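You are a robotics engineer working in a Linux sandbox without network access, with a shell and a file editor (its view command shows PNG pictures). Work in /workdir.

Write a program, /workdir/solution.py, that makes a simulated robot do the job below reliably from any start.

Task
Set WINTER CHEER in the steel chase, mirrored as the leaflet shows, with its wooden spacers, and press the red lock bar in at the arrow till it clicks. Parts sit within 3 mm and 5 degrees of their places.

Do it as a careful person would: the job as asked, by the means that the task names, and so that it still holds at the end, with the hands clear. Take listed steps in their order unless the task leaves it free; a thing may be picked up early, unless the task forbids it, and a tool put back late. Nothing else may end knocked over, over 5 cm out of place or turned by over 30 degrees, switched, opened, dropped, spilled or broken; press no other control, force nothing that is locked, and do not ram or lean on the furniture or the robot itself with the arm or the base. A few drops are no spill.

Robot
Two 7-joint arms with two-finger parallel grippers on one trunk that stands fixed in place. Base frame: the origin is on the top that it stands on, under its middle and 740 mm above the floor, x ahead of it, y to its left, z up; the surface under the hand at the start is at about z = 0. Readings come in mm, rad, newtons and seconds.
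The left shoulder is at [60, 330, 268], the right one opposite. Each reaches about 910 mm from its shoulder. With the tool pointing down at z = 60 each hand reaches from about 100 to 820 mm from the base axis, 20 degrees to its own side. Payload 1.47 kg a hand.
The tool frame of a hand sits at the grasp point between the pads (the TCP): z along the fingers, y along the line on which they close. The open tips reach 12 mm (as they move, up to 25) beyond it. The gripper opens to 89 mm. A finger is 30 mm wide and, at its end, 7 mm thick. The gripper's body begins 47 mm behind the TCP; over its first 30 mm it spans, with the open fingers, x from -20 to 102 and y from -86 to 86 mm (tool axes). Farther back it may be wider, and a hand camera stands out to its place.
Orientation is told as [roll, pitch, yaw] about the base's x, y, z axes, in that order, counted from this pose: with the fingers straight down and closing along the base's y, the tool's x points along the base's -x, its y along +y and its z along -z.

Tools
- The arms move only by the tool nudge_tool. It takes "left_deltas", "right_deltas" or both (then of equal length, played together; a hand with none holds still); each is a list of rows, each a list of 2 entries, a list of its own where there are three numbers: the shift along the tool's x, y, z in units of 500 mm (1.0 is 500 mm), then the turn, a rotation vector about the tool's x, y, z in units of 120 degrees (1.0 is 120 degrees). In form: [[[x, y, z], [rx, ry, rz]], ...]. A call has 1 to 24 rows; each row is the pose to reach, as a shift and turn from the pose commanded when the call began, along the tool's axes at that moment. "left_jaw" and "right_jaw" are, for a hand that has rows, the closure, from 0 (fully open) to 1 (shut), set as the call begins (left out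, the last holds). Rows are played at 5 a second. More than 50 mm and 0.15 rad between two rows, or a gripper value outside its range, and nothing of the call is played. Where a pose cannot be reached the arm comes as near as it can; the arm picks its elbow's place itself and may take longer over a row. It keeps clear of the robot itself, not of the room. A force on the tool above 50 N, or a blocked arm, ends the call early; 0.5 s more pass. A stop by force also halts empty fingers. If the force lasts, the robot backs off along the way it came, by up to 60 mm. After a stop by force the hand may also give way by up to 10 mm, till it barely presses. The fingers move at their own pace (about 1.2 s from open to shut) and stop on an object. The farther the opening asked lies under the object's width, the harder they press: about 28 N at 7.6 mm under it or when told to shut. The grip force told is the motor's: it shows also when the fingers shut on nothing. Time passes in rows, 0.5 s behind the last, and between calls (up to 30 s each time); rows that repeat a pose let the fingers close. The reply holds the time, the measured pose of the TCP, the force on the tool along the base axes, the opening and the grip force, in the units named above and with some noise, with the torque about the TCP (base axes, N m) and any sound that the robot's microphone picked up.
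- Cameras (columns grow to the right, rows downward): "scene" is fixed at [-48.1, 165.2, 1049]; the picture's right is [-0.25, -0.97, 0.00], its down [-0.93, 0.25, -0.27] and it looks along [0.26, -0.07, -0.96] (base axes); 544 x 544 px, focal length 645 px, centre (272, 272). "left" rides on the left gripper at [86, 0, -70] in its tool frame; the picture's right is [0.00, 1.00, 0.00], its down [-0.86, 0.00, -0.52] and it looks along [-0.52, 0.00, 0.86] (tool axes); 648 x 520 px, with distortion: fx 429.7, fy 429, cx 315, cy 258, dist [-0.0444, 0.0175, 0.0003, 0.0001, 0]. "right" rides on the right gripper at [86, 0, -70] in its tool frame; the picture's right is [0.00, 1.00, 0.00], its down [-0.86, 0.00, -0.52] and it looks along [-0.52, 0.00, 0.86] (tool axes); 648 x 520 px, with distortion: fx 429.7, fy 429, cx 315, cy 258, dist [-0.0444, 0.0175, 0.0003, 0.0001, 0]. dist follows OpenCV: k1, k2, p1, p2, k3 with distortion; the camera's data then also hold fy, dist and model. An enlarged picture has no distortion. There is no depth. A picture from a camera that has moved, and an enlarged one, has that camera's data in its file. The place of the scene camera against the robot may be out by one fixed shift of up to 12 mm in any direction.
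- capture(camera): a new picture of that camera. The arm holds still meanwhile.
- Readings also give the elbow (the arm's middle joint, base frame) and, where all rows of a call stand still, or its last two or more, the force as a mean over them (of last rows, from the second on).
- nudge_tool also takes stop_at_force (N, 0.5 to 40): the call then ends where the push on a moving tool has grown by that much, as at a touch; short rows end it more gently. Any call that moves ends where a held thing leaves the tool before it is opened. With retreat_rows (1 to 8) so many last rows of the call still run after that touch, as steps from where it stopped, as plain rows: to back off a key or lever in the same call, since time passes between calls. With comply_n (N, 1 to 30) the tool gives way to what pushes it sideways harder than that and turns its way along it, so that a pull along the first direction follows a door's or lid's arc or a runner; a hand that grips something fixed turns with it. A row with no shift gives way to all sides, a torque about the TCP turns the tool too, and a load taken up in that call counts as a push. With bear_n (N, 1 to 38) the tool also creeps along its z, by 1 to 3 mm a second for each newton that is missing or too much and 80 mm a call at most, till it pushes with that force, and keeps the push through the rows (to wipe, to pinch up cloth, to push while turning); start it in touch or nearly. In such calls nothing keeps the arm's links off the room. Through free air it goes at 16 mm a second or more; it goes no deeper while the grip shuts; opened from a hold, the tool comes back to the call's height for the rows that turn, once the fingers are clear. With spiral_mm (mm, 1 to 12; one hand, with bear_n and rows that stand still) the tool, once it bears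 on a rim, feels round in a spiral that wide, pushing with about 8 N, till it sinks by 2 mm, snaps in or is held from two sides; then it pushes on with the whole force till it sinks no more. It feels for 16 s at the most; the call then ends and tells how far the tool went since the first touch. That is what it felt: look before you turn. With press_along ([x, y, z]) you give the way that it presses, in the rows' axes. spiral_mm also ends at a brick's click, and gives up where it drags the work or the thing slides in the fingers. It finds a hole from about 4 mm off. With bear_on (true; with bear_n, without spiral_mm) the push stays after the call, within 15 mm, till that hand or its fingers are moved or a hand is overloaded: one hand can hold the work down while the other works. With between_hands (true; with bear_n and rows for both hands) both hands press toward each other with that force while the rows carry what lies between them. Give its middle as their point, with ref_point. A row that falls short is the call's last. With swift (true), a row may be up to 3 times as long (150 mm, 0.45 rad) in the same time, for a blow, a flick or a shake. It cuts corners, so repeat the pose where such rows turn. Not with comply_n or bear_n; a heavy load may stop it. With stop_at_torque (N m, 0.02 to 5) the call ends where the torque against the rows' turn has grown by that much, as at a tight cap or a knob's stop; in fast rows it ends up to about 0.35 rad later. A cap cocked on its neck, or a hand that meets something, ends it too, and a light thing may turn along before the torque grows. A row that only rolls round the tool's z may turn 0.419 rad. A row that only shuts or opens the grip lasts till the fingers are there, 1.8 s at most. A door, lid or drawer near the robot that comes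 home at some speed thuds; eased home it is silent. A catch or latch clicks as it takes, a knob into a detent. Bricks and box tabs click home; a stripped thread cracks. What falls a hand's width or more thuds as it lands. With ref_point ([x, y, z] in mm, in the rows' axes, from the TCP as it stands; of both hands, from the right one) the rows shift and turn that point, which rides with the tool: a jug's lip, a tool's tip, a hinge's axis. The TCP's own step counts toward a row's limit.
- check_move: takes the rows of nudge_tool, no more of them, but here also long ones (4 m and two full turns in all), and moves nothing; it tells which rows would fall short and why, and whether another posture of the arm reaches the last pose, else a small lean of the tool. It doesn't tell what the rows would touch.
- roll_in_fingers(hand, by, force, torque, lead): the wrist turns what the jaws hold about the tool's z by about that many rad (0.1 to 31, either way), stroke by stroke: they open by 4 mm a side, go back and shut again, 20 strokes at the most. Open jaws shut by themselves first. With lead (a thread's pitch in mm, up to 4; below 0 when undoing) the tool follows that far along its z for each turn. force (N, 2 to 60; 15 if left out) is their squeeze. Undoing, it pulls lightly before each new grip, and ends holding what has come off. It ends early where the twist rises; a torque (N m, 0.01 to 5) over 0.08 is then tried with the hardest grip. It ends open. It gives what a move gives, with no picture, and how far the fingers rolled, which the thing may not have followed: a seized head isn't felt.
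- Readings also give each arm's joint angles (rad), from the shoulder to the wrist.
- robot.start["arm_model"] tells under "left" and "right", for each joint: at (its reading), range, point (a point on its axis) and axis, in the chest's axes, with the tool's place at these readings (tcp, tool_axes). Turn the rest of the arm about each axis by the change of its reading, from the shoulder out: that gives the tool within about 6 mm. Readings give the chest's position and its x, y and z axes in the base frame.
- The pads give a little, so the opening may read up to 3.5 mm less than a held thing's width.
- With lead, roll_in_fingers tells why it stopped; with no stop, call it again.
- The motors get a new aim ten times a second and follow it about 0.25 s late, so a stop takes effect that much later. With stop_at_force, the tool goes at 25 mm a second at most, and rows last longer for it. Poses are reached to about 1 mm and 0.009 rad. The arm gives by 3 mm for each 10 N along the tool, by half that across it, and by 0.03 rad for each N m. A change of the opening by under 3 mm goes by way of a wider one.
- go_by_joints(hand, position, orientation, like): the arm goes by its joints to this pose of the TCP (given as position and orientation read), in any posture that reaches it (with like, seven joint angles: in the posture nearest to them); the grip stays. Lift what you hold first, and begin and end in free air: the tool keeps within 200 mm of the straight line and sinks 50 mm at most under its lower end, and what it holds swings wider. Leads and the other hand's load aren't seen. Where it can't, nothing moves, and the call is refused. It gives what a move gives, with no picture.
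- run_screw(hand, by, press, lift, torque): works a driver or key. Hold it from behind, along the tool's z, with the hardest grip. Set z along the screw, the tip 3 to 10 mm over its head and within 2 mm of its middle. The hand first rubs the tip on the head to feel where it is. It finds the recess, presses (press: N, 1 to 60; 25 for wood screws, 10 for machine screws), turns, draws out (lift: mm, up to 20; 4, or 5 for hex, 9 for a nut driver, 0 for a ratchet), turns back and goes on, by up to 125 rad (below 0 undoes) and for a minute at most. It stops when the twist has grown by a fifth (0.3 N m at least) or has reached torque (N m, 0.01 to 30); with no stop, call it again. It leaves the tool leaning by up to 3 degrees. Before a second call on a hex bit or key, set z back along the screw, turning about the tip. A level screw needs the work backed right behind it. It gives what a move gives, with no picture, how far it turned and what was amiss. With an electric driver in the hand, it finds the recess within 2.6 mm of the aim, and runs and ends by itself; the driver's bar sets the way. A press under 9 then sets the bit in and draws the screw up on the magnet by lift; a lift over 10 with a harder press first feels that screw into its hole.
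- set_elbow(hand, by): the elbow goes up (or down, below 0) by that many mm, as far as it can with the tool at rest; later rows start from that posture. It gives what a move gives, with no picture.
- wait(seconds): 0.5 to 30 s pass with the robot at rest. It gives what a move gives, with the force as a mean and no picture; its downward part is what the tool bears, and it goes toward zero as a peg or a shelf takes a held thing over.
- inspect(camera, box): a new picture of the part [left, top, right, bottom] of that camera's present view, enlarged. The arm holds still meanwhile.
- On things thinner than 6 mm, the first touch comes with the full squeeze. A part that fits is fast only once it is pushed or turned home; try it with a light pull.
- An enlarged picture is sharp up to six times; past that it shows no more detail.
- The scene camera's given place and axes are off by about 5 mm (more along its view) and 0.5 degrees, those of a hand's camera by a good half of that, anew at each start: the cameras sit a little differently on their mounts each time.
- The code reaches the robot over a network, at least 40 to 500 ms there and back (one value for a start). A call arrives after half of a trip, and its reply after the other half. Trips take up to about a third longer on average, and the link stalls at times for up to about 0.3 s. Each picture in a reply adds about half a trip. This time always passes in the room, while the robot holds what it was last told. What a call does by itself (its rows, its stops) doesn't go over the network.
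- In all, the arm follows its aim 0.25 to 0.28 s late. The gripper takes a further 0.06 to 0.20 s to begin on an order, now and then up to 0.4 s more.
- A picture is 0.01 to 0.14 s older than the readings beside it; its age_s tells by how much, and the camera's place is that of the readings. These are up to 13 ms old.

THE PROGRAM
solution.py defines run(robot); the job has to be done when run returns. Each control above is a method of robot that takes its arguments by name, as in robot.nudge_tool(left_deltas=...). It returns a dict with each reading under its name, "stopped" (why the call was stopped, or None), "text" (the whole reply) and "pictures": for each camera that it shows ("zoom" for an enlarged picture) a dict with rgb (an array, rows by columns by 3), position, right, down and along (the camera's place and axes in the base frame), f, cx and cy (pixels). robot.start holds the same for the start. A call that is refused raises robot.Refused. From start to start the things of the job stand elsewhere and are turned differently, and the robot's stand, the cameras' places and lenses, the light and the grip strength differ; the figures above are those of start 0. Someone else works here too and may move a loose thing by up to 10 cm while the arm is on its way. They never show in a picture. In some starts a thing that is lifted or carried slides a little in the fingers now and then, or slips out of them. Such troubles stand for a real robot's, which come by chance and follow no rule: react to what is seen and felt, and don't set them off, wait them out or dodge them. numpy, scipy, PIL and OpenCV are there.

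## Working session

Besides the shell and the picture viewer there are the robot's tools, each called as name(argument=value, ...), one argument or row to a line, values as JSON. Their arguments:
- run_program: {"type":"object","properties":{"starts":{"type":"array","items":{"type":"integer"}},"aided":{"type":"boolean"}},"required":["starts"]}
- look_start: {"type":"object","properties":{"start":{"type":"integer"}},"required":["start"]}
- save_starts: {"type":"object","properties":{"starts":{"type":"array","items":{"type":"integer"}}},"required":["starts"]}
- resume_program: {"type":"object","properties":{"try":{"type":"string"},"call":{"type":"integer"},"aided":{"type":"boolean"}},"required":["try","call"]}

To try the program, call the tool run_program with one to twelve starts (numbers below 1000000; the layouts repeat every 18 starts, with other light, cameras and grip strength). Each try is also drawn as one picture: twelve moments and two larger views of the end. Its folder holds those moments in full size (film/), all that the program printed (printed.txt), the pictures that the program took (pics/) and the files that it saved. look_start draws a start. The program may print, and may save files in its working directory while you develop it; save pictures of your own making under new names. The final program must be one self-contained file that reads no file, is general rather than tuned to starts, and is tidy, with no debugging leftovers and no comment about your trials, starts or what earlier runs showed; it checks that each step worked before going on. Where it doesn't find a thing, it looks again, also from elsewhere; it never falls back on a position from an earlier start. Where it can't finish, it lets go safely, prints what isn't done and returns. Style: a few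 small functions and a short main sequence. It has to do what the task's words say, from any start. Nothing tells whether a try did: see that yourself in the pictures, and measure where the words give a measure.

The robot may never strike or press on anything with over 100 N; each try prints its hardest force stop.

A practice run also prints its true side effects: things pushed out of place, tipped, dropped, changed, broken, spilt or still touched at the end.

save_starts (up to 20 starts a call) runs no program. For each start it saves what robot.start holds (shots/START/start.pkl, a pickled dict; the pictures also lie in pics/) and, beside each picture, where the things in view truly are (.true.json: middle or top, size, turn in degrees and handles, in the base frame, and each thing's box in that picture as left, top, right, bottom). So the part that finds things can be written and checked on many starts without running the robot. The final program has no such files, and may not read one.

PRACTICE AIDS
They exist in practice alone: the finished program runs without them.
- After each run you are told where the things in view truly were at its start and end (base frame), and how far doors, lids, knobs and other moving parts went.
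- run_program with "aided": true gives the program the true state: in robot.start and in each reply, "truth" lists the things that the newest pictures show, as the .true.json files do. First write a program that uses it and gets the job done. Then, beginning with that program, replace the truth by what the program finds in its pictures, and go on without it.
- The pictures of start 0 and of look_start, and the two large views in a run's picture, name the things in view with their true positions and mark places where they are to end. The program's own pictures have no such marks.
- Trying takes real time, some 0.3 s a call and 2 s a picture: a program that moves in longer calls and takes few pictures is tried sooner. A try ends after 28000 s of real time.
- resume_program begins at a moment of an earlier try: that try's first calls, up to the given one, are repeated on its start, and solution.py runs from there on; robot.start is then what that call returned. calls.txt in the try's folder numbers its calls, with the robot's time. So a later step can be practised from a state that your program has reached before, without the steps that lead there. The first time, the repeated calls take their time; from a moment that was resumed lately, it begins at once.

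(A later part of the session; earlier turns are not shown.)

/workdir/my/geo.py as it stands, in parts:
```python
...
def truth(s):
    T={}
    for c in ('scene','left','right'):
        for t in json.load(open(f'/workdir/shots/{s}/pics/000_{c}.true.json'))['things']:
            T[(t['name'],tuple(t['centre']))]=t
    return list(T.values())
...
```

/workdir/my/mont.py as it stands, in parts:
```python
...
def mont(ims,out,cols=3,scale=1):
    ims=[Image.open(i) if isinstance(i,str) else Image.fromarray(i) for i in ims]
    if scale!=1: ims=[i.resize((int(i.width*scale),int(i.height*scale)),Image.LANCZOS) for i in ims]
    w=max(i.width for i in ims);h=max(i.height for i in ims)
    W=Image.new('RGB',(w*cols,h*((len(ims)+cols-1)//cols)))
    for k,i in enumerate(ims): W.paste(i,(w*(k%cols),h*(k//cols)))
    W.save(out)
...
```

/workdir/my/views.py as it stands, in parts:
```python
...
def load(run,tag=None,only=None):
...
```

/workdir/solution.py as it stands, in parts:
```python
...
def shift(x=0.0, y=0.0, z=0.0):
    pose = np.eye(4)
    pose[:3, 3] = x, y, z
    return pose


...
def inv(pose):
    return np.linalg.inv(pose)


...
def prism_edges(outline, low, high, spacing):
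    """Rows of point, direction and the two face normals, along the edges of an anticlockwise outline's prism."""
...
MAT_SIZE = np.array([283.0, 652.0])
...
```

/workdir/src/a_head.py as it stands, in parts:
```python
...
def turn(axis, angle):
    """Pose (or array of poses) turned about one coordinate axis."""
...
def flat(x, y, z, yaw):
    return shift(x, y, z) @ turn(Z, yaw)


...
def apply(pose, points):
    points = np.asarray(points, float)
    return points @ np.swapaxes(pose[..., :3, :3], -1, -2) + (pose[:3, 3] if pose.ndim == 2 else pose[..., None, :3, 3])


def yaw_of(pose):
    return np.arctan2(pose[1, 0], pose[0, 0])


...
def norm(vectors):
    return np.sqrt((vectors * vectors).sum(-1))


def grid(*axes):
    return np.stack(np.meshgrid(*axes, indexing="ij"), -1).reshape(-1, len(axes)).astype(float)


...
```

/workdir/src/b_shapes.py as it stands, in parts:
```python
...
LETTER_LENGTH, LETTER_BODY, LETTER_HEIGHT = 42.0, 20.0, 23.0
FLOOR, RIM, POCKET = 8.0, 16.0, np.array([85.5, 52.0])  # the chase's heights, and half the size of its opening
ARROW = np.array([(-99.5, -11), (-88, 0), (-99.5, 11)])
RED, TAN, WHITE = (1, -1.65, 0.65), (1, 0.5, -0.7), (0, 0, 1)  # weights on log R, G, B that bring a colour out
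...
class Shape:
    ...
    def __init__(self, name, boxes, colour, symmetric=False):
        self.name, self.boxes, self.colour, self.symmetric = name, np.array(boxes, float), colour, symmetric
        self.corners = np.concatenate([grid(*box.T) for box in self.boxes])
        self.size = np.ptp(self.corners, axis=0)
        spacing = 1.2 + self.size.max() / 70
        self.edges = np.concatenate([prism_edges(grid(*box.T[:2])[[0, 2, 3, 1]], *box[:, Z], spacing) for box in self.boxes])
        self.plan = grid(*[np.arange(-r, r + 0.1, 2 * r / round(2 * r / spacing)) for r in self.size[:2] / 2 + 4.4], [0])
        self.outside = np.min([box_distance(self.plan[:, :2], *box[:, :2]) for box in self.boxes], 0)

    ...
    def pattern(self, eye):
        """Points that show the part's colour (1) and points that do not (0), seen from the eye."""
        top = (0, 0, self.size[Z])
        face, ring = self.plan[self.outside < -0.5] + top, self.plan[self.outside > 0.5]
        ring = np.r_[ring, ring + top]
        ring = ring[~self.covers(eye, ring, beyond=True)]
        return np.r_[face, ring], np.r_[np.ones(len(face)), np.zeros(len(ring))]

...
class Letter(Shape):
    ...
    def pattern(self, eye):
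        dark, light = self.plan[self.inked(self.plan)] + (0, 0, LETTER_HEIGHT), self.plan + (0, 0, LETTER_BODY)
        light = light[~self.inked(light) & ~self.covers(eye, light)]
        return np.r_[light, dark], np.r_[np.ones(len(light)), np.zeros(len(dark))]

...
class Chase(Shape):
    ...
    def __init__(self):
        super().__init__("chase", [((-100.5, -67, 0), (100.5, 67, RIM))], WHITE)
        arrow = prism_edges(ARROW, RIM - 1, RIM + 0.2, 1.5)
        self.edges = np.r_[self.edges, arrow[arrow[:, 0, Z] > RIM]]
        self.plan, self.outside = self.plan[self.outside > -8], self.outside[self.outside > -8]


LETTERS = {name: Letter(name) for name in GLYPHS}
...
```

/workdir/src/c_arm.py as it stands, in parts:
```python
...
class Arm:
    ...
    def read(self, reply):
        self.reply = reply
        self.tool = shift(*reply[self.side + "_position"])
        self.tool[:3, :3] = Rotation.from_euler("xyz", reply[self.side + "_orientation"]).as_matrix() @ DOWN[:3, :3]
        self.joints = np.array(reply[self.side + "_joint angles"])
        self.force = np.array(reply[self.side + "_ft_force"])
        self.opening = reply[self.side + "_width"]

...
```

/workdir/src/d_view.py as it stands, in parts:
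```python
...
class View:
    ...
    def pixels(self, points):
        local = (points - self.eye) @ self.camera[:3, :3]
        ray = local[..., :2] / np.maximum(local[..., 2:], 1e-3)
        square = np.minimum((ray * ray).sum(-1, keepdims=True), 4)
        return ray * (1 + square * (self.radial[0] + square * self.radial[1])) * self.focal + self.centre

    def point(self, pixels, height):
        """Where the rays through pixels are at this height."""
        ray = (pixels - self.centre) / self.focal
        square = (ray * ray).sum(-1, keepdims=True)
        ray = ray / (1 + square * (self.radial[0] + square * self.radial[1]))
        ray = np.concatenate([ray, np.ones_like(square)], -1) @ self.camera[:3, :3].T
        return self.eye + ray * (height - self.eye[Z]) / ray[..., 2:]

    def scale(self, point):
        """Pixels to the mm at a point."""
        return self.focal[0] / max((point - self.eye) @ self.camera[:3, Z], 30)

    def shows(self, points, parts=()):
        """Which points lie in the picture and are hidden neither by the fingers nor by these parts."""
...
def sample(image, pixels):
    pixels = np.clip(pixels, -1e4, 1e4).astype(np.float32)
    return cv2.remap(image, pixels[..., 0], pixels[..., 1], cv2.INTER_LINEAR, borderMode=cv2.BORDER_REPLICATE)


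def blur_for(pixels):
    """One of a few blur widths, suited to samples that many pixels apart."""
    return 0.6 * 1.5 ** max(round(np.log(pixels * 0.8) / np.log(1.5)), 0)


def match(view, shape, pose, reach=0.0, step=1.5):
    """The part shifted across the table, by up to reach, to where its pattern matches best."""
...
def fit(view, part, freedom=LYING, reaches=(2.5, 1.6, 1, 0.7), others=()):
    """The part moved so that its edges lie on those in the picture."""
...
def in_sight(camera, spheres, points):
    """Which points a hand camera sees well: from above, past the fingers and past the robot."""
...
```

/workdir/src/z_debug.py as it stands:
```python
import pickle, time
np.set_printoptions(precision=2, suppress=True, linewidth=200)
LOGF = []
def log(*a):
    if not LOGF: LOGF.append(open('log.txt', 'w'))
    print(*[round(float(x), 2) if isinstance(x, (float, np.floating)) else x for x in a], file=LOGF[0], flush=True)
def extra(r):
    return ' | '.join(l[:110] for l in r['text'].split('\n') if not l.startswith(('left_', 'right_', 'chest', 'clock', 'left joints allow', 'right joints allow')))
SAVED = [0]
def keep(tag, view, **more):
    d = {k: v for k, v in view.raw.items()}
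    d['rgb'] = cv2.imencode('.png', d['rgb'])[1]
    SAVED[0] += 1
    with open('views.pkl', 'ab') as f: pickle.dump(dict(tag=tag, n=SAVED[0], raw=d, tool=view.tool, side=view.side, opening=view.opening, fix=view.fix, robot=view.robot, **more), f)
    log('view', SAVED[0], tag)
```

View /workdir/my/a.png

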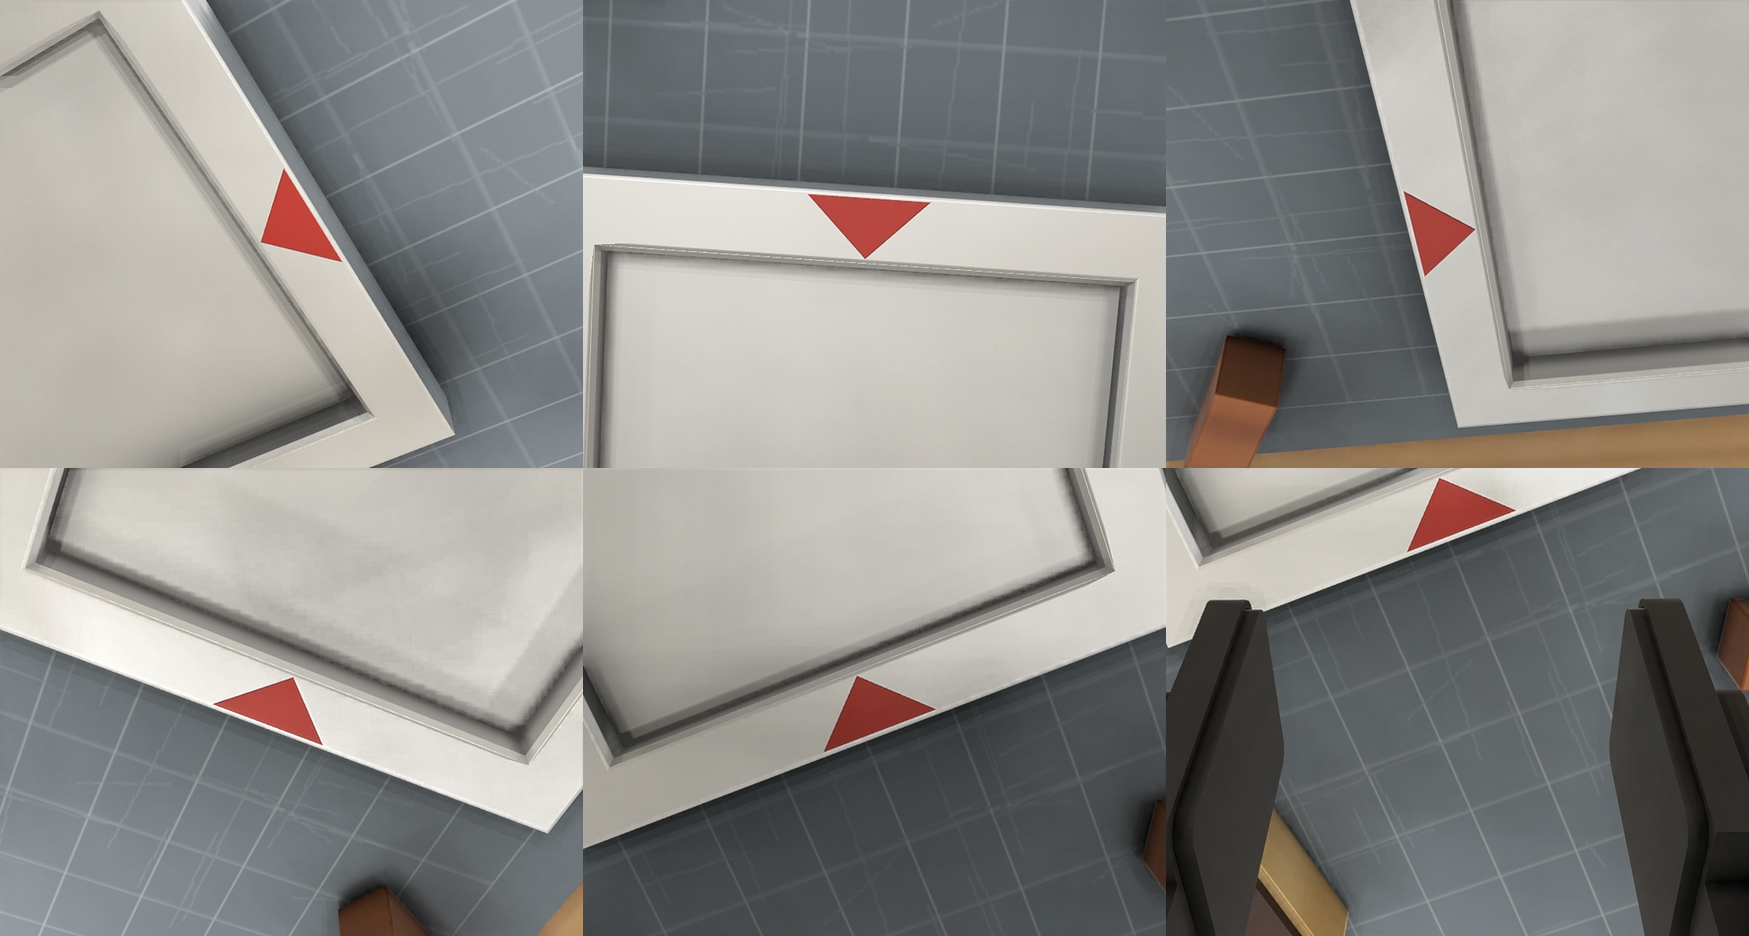

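```bash
cd /workdir/src; python3 - <<'E'
s=open('b_shapes.py').read()
s=s.replace("np.array([85.5, 52.0])","np.array([85.6, 51.8])").replace("[(-99.5, -11), (-88, 0), (-99.5, 11)]","[(-100, -12), (-88, 0), (-100, 12)]")
s=s.replace("[((-100.5, -67, 0), (100.5, 67, RIM))]","[((-100.6, -66.8, 0), (100.6, 66.8, RIM))]")
open('b_shapes.py','w').write(s)
E
cat > e_find.py <<'E'
# ---------------------------------------------------------------- finding the parts

@functools.cache
def stencils(shape, step):
    """For turns all round: small pictures of where a shape's pattern lies, and of where it shows its colour."""
    points, labels = shape.pattern(np.array([0, 0, 1e4]))
    radius = int(norm(points[:, :2]).max() / step) + 2
    span = np.pi if shape.symmetric else 2 * np.pi
    bins = [(np.arange(-radius, radius + 2) - 0.5) * step] * 2
    yaws = np.linspace(0, span, int(span * radius / 2.5) + 2, endpoint=False)
    return [(yaw, *[ndimage.gaussian_filter(np.histogramdd(apply(turn(Z, yaw), points)[:, :2], bins, weights=weights)[0], 0.6)
                    for weights in (None, labels)]) for yaw in yaws]


def likely_poses(view, shape, count):
    """Poses on the table at which the picture, laid flat, is most like the shape."""
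    step = 2 if shape.size.max() < 50 else 3
    frame = view.point(grid((0, 1), (0, 1)) * view.rgb.shape[1::-1], shape.size[Z])
    frame = np.clip(frame, view.eye - view.eye[Z], view.eye + view.eye[Z])
    xs, ys = [np.arange(frame[:, axis].min(), frame[:, axis].max(), step) for axis in (X, Y)]
    cells = grid(xs, ys, [shape.size[Z] - 3])
    seen = np.float32(view.shows(cells)).reshape(len(xs), -1)
    image = view.colour(shape.colour, blur_for(0.7 * step * view.scale(frame.mean(0))))
    image = sample(image - image.mean(), view.pixels(cells).reshape(len(xs), -1, 2)) * seen
    best, best_yaw = np.zeros_like(image), np.zeros_like(image)
    for yaw, area, colour in stencils(shape, step):
        weight, total, squares, share, product = [
            cv2.filter2D(values, -1, np.float32(stencil / area.sum()), borderType=cv2.BORDER_CONSTANT)
            for values, stencil in ((seen, area), (image, area), (image ** 2, area), (seen, colour), (image, colour))]
        spread = (weight * squares - total ** 2 + shape.faint ** 2) * share * (weight - share)
        likeness = (weight > 0.75) * (weight * product - total * share) / np.sqrt(np.maximum(spread, 1e-5))
        best_yaw[likeness > best] = yaw
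        best = np.maximum(best, likeness)
    peaks = np.flatnonzero((best == ndimage.maximum_filter(best, 11)) & (best > 0.3))
    peaks = peaks[np.argsort(-best.flat[peaks])][:count]
    return [(flat(*cells[i, :2], -0.5, best_yaw.flat[i]), best.flat[i]) for i in peaks]


E
sed -i 's/^        self.size = np.ptp(self.corners, axis=0)/&\n        self.faint = 0.04 if colour == RED else 0.15  # a contrast that is too weak to be this part/' b_shapes.py
./build.sh a_head.py b_shapes.py c_arm.py d_view.py e_find.py z_debug.py; cd ../my; cat > t9.py <<'E'
from views import *; from mont import mont; import geo,time
np.set_printoptions(precision=2,suppress=True,linewidth=200)
SH=[*S.LETTERS.values(),S.SPACER,S.BAR,S.LOCK,S.CHASE]
def nm(t): return {'spacing block':'spacer','steel chase':'chase'}.get(t['name'],t['name'][7].upper() if t['name'].startswith('letter') else t['name'])
if __name__=='__main__':
  rows=[]
  for s in map(int,sys.argv[1:]):
    T=geo.truth(s)
    for v in load(f'006_start{s}'):
        t0=time.time(); t1=0
        for sh in SH:
            t=time.time(); c=S.likely_poses(v,sh,5); t1+=time.time()-t
            for rank,(pose,sc) in enumerate(c):
                p=S.fit(v,S.match(v,sh,pose,6 if sh.name not in S.LETTERS else 3),reaches=(4,2.5,1.6,1))
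                d,t=min(((np.hypot(*(p.pose[:2,3]-t['centre'][:2])),i) for i,t in enumerate(T)))
                t=T[t]; dy=(np.degrees(S.yaw_of(p.pose))-t['yaw']+180)%360-180
                rows.append((s,v.d['n'],sh.name,rank,sc,p.likeness,p.support,nm(t) if d<14 else '-',d,dy,p.pose))
        print(s,v.d['n'],round(t1,1),round(time.time()-t0,1),end=' | ',flush=True)
  pickle.dump(rows,open(f'rows{sys.argv[1]}.pkl','wb'))
E
export OMP_NUM_THREADS=1 OPENBLAS_NUM_THREADS=1; python3 t9.py 0 3 4 9 & python3 t9.py 10 12 14 15; wait
```

```text
10 1 11.4 12.1 | 0 1 11.5 12.1 | 0 2 12.1 12.8 | 10 2 12.1 12.8 | 0 3 13.5 14.3 | 10 3 13.6 14.4 | 0 4 13.5 14.2 | 10 4 13.5 14.2 | 0 5 13.7 14.5 | 10 5 13.8 14.5 | 0 6 13.6 14.4 | 10 6 13.6 14.3 | 10 7 13.3 13.9 | 0 7 13.4 14.1 | 10 8 12.4 13.1 | 0 8 12.5 13.1 | 12 1 12.0 12.7 | 3 1 11.9 12.5 | 3 2 12.6 13.3 | 12 2 12.7 13.4 | 3 3 13.5 14.3 | 12 3 13.6 14.4 | 3 4 13.7 14.4 | 12 4 13.7 14.5 | 3 5 13.5 14.2 | 12 5 13.5 14.3 | 3 6 12.3 12.9 | 12 6 12.3 13.1 | 3 7 12.8 13.5 | 12 7 12.9 13.6 | 3 8 12.2 12.9 | 12 8 12.2 12.9 | 4 1 11.6 12.3 | 14 1 11.7 12.4 | 4 2 11.3 11.9 | 14 2 11.3 12.0 | 4 3 12.6 13.3 | 14 3 12.5 13.2 | 4 4 12.6 13.3 | 14 4 12.6 13.3 | 4 5 12.0 12.7 | 14 5 12.3 13.0 | 4 6 13.1 13.9 | 14 6 13.1 13.9 | 4 7 13.6 14.3 | 14 7 13.5 14.3 | 4 8 12.5 13.2 | 14 8 12.4 13.0 | 9 1 12.4 13.1 | 15 1 12.1 12.9 | 9 2 11.2 11.9 | 15 2 11.0 11.6 | 9 3 12.8 13.5 | 15 3 12.8 13.5 | 9 4 13.8 14.5 | 15 4 13.9 14.6 | 9 5 13.7 14.5 | 15 5 13.8 14.5 | 9 6 13.8 14.6 | 15 6 13.6 14.4 | 15 7 14.0 14.8 | 9 7 14.2 15.1 | 15 8 14.1 14.8 | 9 8 14.3 15.1 | 
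```

```bash
cd /workdir/my; python3 -c "import matplotlib" ; cat > t10.py <<'E'
from t9 import *
rows=pickle.load(open('rows0.pkl','rb'))+pickle.load(open('rows10.pkl','rb'))
ims=[]
for sh in SH:
    im=np.full((330,330,3),255,np.uint8); cv2.putText(im,sh.name,(5,20),0,.7,(0,0,0),2)
    for g in range(0,11):
        cv2.line(im,(15+30*g,0),(15+30*g,330),(150,150,150) if g%5==0 else (230,230,230)); cv2.line(im,(0,15+30*g),(330,15+30*g),(150,150,150) if g%5==0 else (230,230,230))
    for r in rows:
        if r[2]!=sh.name: continue
        dy=abs(r[9]); dy=min(dy,180-dy) if sh.symmetric else dy
        c=(0,160,0) if r[7]==sh.name and dy<6 else (255,160,0) if r[7]==sh.name else (0,0,255) if r[7]=='-' else (255,0,0)
        cv2.circle(im,(int(15+300*r[5]),int(315-300*r[6])),2,c,-1)
    ims.append(im)
mont(ims,'a.png',5)
E
python3 t10.py
```

```text
Traceback (most recent call last):
  File "<string>", line 1, in <module>
    import matplotlib
ModuleNotFoundError: No module named 'matplotlib'
```

View /workdir/my/a.png

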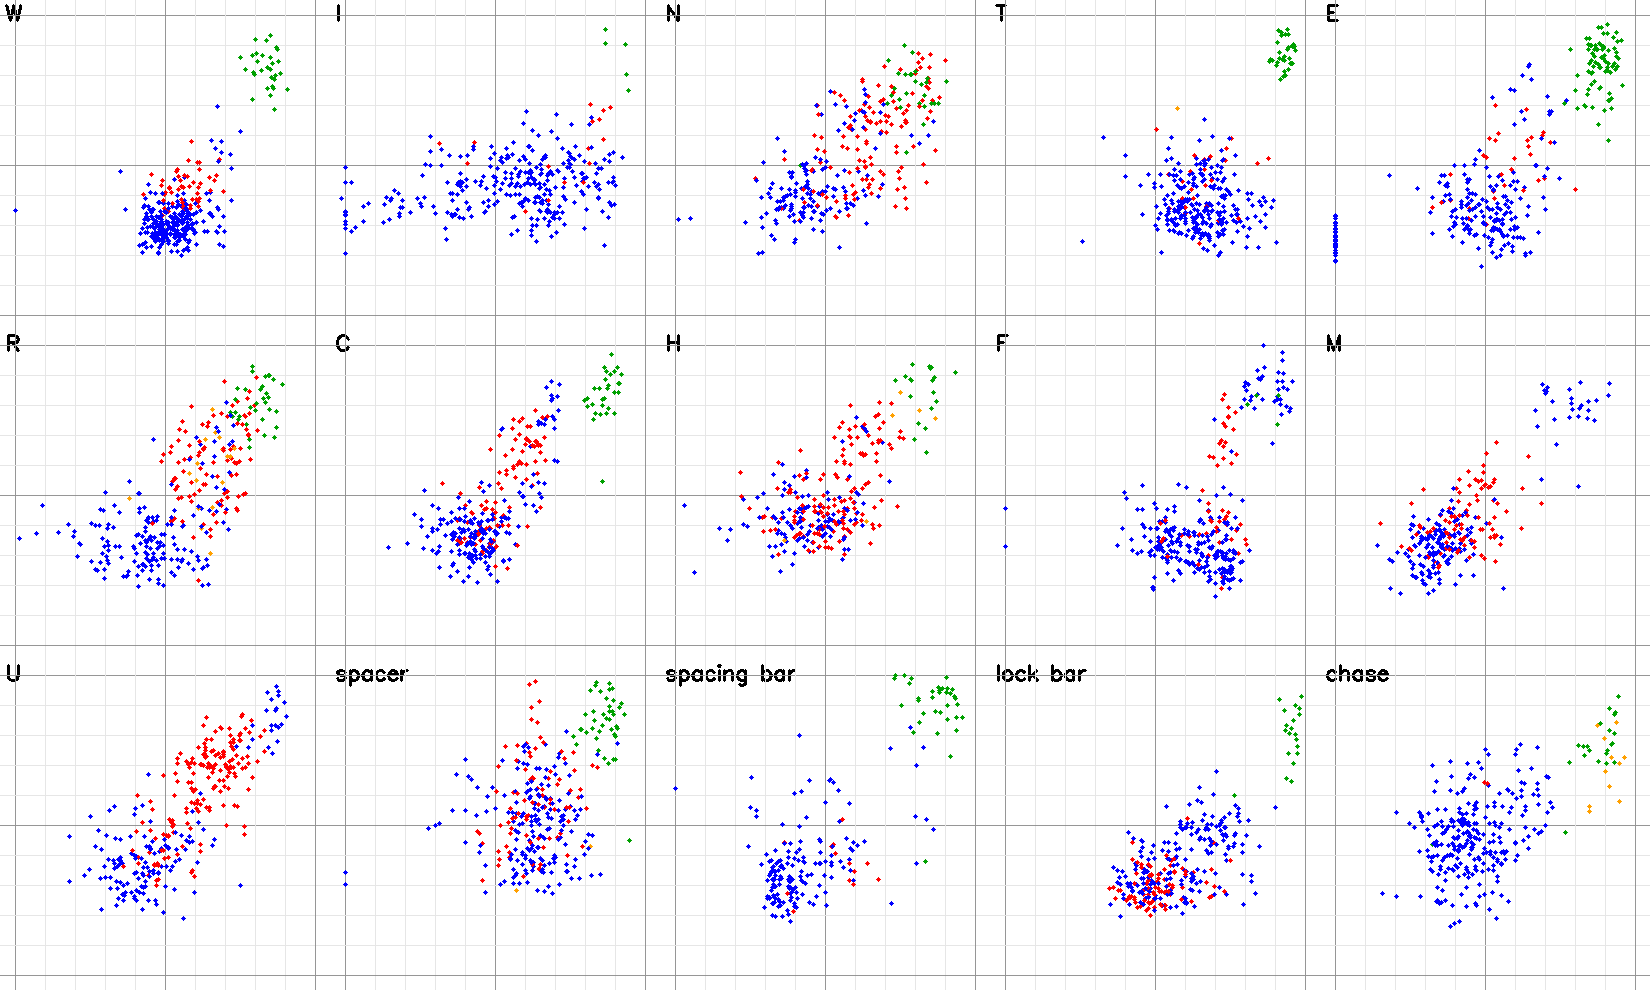

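```bash
cd /workdir/my; cat > t11.py <<'E'
from t9 import *
from scipy import ndimage
def flatmap(v,w,h,step=1.5):
    frame = v.point(S.grid((0, 1), (0, 1)) * v.rgb.shape[1::-1], h)
    frame = np.clip(frame, v.eye - v.eye[2], v.eye + v.eye[2])
    xs, ys = [np.arange(frame[:, a].min(), frame[:, a].max(), step) for a in (0,1)]
    return S.sample(w, v.pixels(S.grid(xs, ys, [h])).reshape(len(xs), -1, 2))
ims=[]
for s,n in ((0,2),(4,1),(10,2),(14,2)):
    v=load(f'006_start{s}',only=[n])[0]
    tan=v.colour(S.TAN); red=v.colour(S.RED,1.35)
    k=lambda r:cv2.getStructuringElement(cv2.MORPH_ELLIPSE,(r,r))
    hat=cv2.morphologyEx(tan,cv2.MORPH_BLACKHAT,k(19))
    r=red-np.median(red[:300])
    rh=cv2.morphologyEx(red,cv2.MORPH_TOPHAT,k(19))
    g=lambda a:np.repeat(np.uint8(np.clip(a,0,1)*255)[...,None],3,2)
    ims+=[v.rgb,g(hat),g(r*3+.3),g(cv2.GaussianBlur(np.sqrt(hat*rh),(0,0),4)*2)]
mont(ims,'a.png',4,.7)
E
python3 t11.py
```

```text
(no output)
```

View /workdir/my/a.png

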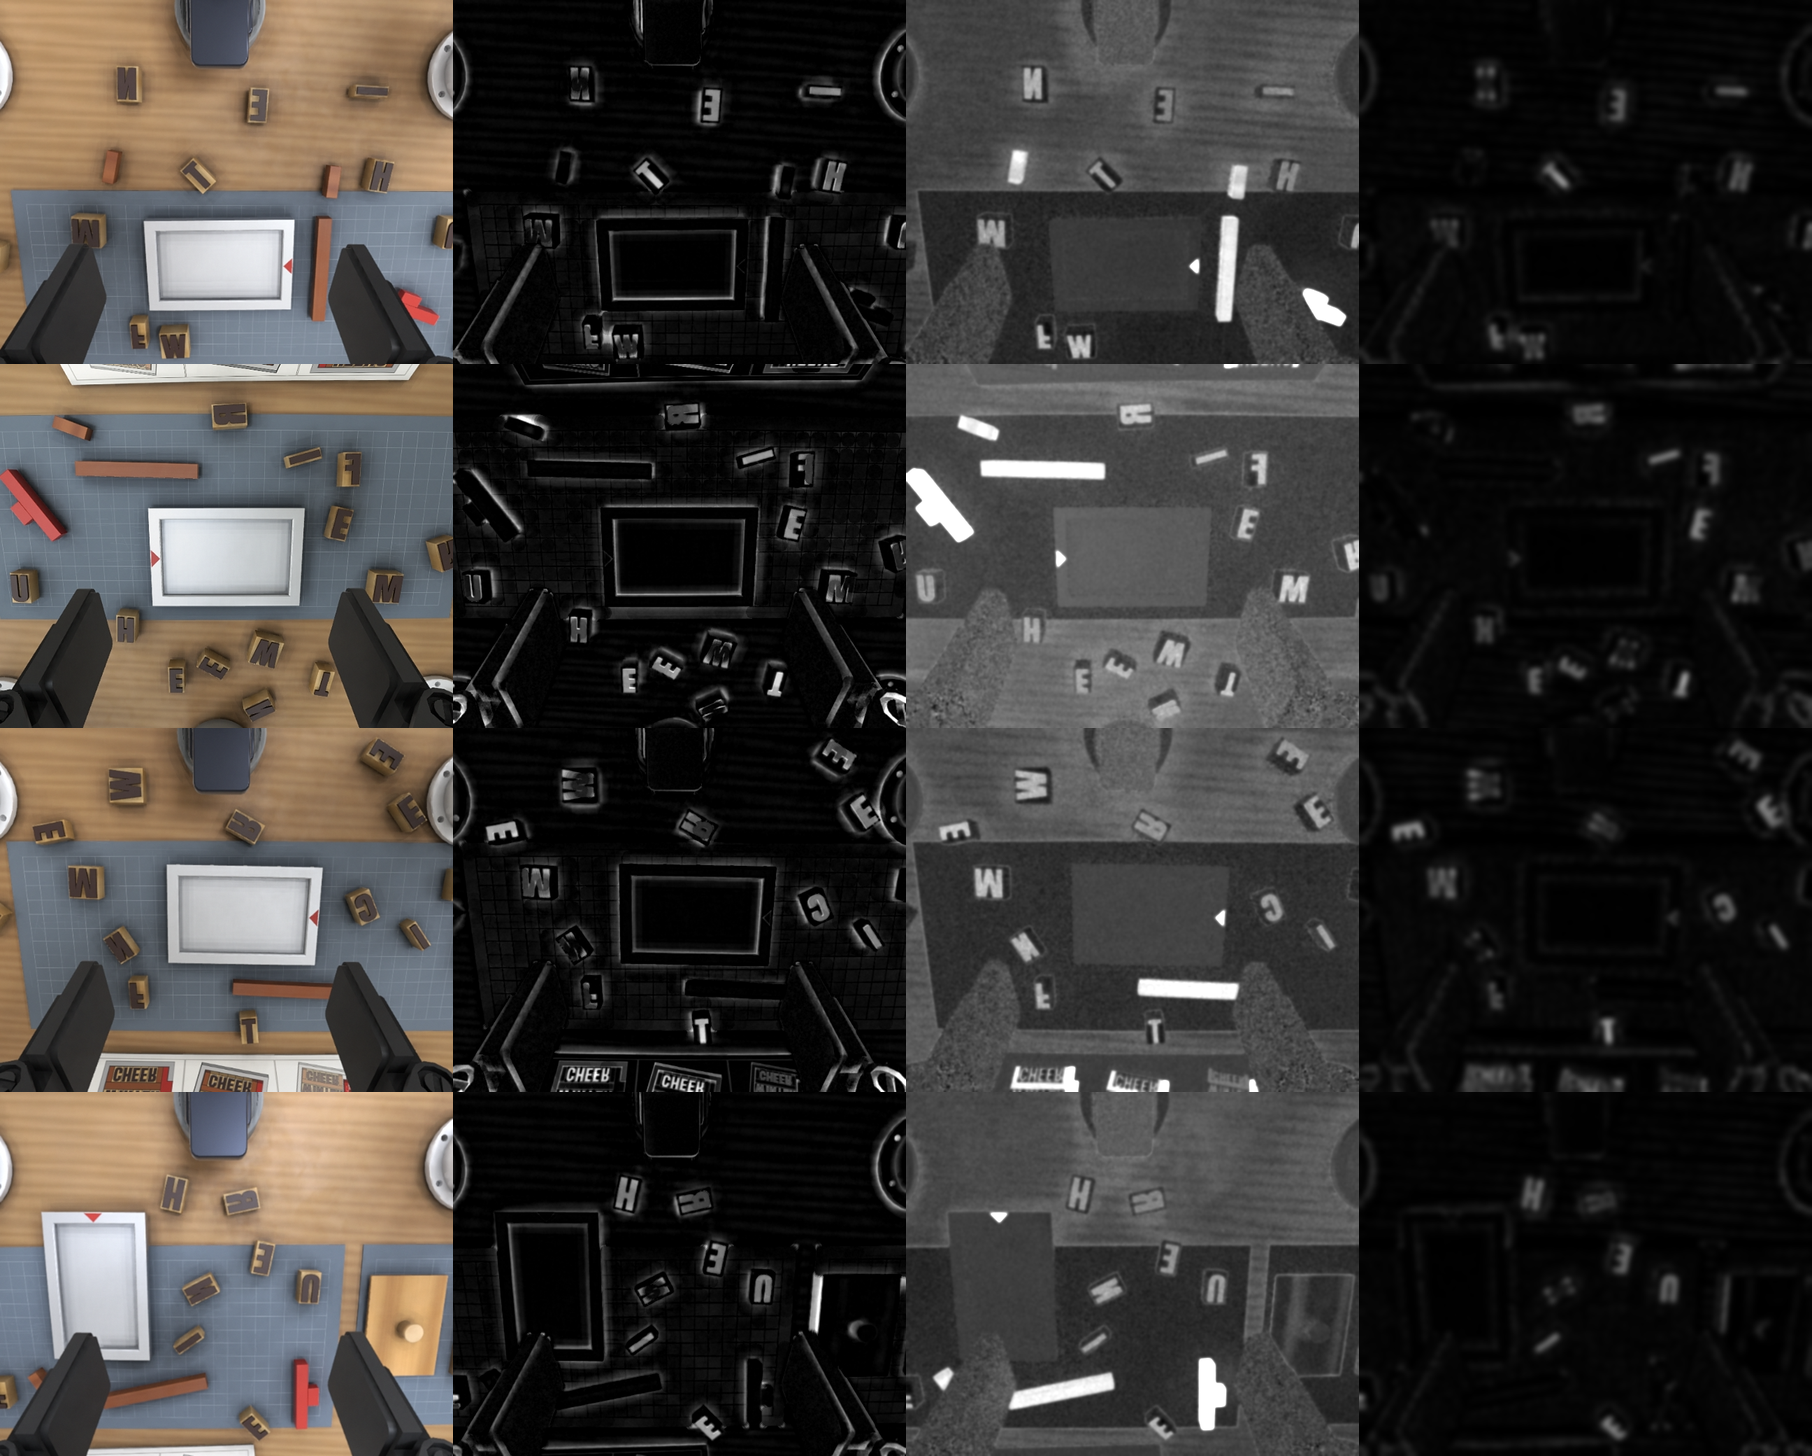

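```bash
cd /workdir/my; cat > t11.py <<'E'
from t9 import *
from scipy import ndimage
def resp(v,b):
    red=v.colour((1,-1-b,b),1.35)
    lv=np.uint8(np.clip((red-np.median(red))*300+100,0,255))
    r=np.clip(lv.astype(np.float32)-cv2.medianBlur(lv,75),0,45)/300
    return cv2.GaussianBlur(r,(0,0),5)
for b in (.65,.75,.85):
  tr=[];fa=[]
  for s in (0,3,4,9,10,12,14,15):
    T=geo.truth(s)
    for v in load(f'006_start{s}'):
        r=resp(v,b); pk=np.argwhere((r==ndimage.maximum_filter(r,21))&(r>.01))[:,::-1]
        P=v.point(pk.astype(float),20); ok=S.in_sight(v.camera,v.robot,P); val=r[pk[:,1],pk[:,0]]
        near=np.zeros(len(P),bool)
        for t in T:
            d=S.norm(P[:,:2]-t['centre'][:2]); near|=d<max(t['size'][:2])/2+8
            if max(t['size'])<50 and S.in_sight(v.camera,v.robot,np.array([t['centre']])).all(): tr.append((val[d<22].max(initial=0),nm(t),s,v.d['n']))
        fa+=[(x,s,v.d['n'],np.round(p[:2])) for x,p in zip(val[ok&~near],P[ok&~near]) if p[0]<480 and p[1]<400]
  tr.sort(); print(b,len(tr),[(round(float(x[0]),3),)+x[1:] for x in tr[:8]],[sum(f[0]>th for f in fa) for th in (.02,.03,.04,.05,.06)])
ims=[]
for s,n in ((0,1),(9,1),(12,2),(15,3),(3,4),(15,1)):
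    v=load(f'006_start{s}',only=[n])[0]
    g=lambda a:np.repeat(np.uint8(np.clip(a,0,1)*255)[...,None],3,2)
    ims+=[v.rgb,g(resp(v,.75)*8)]
mont(ims,'a.png',4,.65)
E
python3 t11.py
```

```text
0.65 203 [(0.029, 'E', 12, 4), (0.033, 'E', 0, 2), (0.037, 'I', 0, 8), (0.04, 'I', 0, 2), (0.042, 'R', 14, 2), (0.045, 'R', 3, 2), (0.047, 'E', 15, 4), (0.05, 'E', 4, 2)] [np.int64(286), np.int64(155), np.int64(122), np.int64(90), np.int64(81)]
0.75 203 [(0.046, 'E', 12, 4), (0.05, 'E', 0, 2), (0.052, 'I', 0, 8), (0.056, 'I', 0, 2), (0.059, 'T', 12, 7), (0.061, 'E', 15, 4), (0.062, 'R', 14, 2), (0.066, 'R', 3, 2)] [np.int64(246), np.int64(106), np.int64(88), np.int64(85), np.int64(83)]
0.85 203 [(0.052, 'T', 12, 7), (0.062, 'E', 15, 1), (0.062, 'E', 12, 4), (0.063, 'I', 14, 5), (0.063, 'I', 12, 1), (0.063, 'C', 3, 4), (0.067, 'I', 14, 1), (0.068, 'I', 0, 8)] [np.int64(174), np.int64(114), np.int64(87), np.int64(83), np.int64(82)]
```

View /workdir/my/a.png

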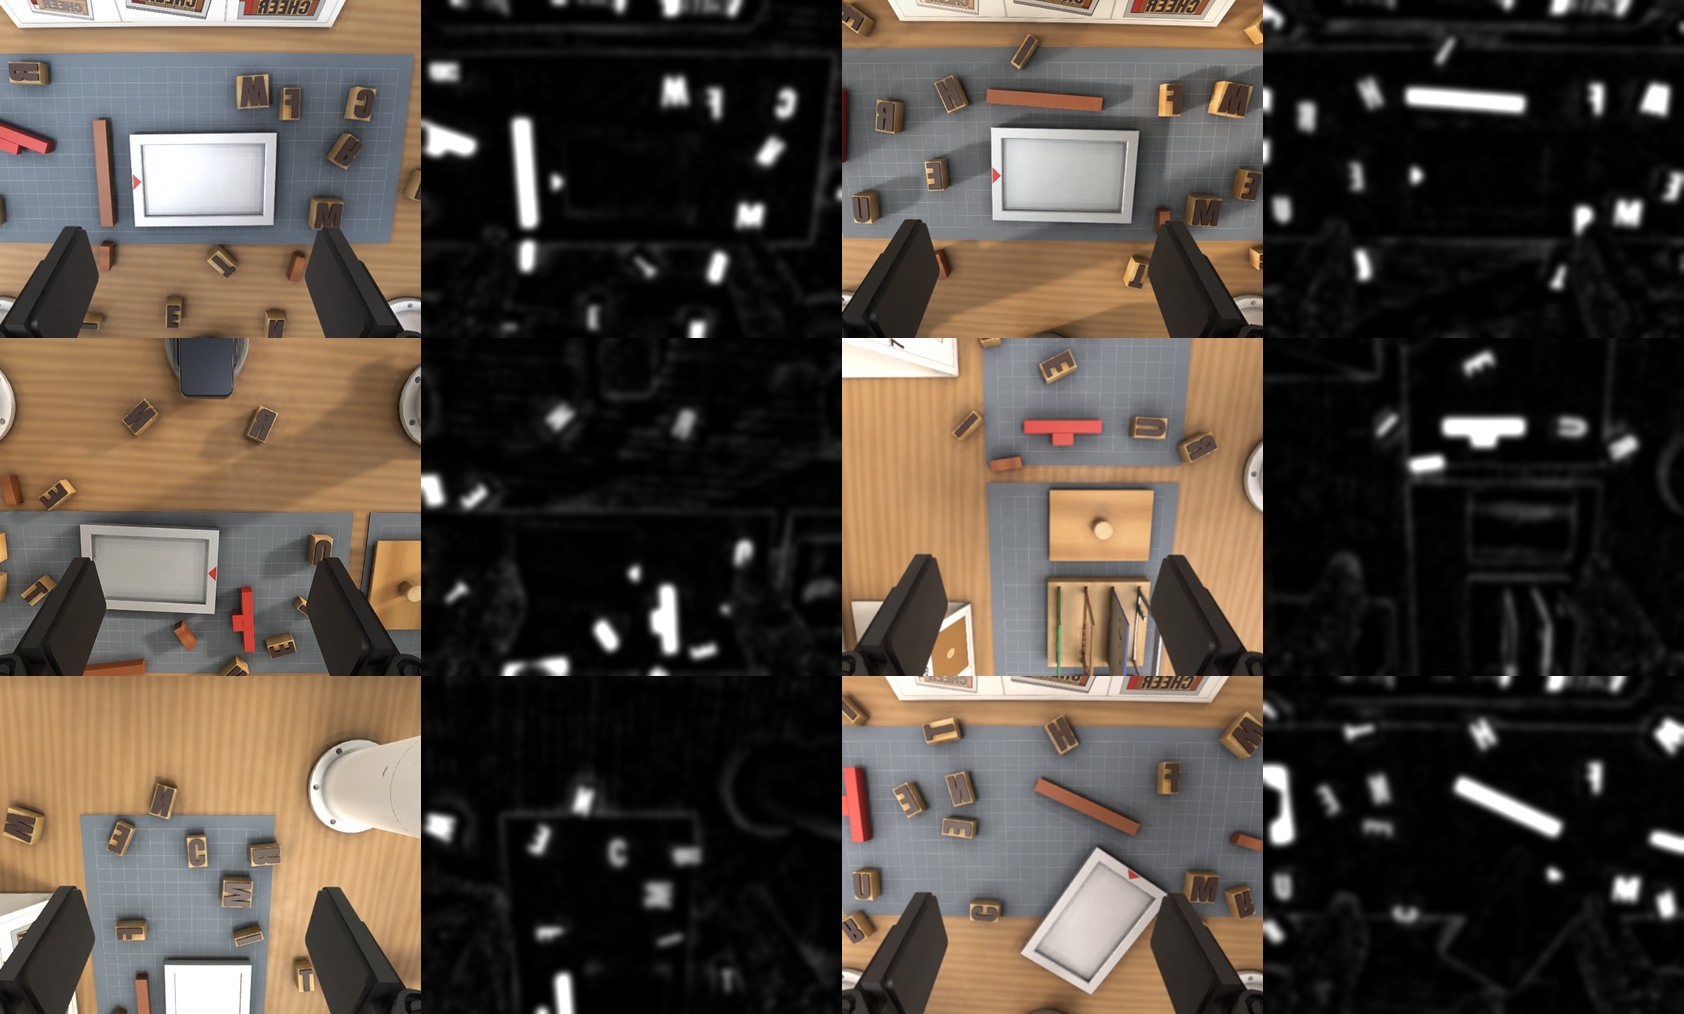

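```bash
cd /workdir/my; cat > t12.py <<'E'
from t9 import *
from solution import *
def wood_map(views):
    xs=ys=np.arange(-800,800,2.0)
    cells=grid(xs,ys,[0]); total,count=np.zeros((2,len(cells)))
    for view in views:
        warmth=view.colour((1,0,-1),0.9)
        seen=view.shows(cells)&(norm(cells-view.eye)<1.6*view.eye[Z])
        values=ndimage.map_coordinates(warmth,view.pixels(cells[seen]).T[::-1],order=0)
        total[seen]+=np.tanh((values-np.percentile(values,90)+0.3)/0.1); count[seen]+=1
    return np.float32(total/np.maximum(count,1)).reshape(len(xs),-1)
def border(wood,points,outward,guess,reach,swing):
    best=None
    shifts=grid(*[np.arange(-r,r+1,3) for r in reach])
    for yaw in np.arange(-swing,swing+1e-3,0.01):
        pose=guess@turn(Z,yaw)
        a,b=[sample(wood,(apply(pose,points+s*outward)[:,1::-1]+shifts[:,None,::-1]+800)/2).mean(1) for s in (4,-4)]
        k=(a-b).argmax()
        if best is None or (a-b)[k]>best[0]: best=(a-b)[k],shift(*shifts[k])@pose
    return best
ims=[]
for s in (0,3,4,9,10,12,14,15):
    t=time.time(); V=load(f'006_start{s}'); w=wood_map(V); wb=cv2.GaussianBlur(w,(0,0),1.5); t1=time.time()-t
    e=prism_edges(grid((-1,1),(-1,1))[[0,2,3,1]]*MAT_SIZE/2,0,0,20)
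    q,mat=border(wb,e[:,0],e[:,2],shift(340,-30),(130,220),0.15)
    foot=np.r_[grid([0],np.arange(-205,206,10),[0]),grid(np.arange(2,14,2),(-210,210),[0])]; out=np.r_[[(-1,0,0)]*42,[(0,-1,0),(0,1,0)]*6]
    q2,leaf=border(wb,foot,out,mat@shift(185),(45,90),0.15)
    wl=grid(np.arange(-200,201,10),[0],[0])
    q3,wall=border(wb,wl,np.array([0,1,0]),mat@shift(y=-530),(0,90),0.08)
    f=lambda p:np.r_[p[:2,3],np.degrees(yaw_of(p))].round(1)
    print(s,round(t1,1),round(time.time()-t,1),round(q,2),f(mat),round(q2,2),f(inv(mat)@leaf),round(q3,2),f(inv(mat)@wall),f(wall))
    im=np.repeat(np.uint8(w*127+128)[...,None],3,2)
    for P in (apply(mat,e[:,0]),apply(leaf,foot),apply(wall,wl)):
        for p in P: cv2.circle(im,(int((p[1]+800)/2),int((p[0]+800)/2)),2,(255,0,0),-1)
    ims.append(np.ascontiguousarray(im[:350:-1,700::-1]))
mont(ims,'a.png',3,.7)
E
python3 t12.py
```

```text
0 2.5 5.0 0.95 [357.  35.   0.] 1.04 [170.  12.   0.] 1.27 [   0. -530.   -0.] [ 357. -495.    0.]
3 2.5 4.8 1.16 [306.  41.   0.] 1.33 [173.   0.   0.] 1.1 [   0.  -530.    -0.6] [ 306.  -489.    -0.6]
4 2.2 4.5 1.13 [357. -13.   0.] 1.3 [179.  -15.    1.1] 0.71 [   0. -527.   -0.] [ 357. -540.    0.]
9 2.2 4.6 1.25 [357. -16.   0.] 1.3 [173.    3.   -1.1] 0.69 [   0. -524.   -0.] [ 357. -540.    0.]
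10 2.1 4.3 0.96 [258.  41.   0.] 1.26 [176. -24.   0.] 0.89 [   0. -539.   -0.] [ 258. -498.    0.]
12 2.2 4.4 1.13 [ 357. -112.    0.] 1.34 [173.   -6.    0.6] 0.22 [   0.  -440.     3.4] [ 357.  -552.     3.4]
14 2.2 4.6 0.94 [ 309.  -157.     0.6] 1.29 [170.   -2.8   1.1] 0.0 [  -0.9 -620.    -4.6] [ 314.3 -777.    -4. ]
15 2.2 4.6 0.93 [357. -13.   0.] 1.29 [170.   3.   0.] 0.72 [   0. -527.   -0.] [ 357. -540.    0.]
```

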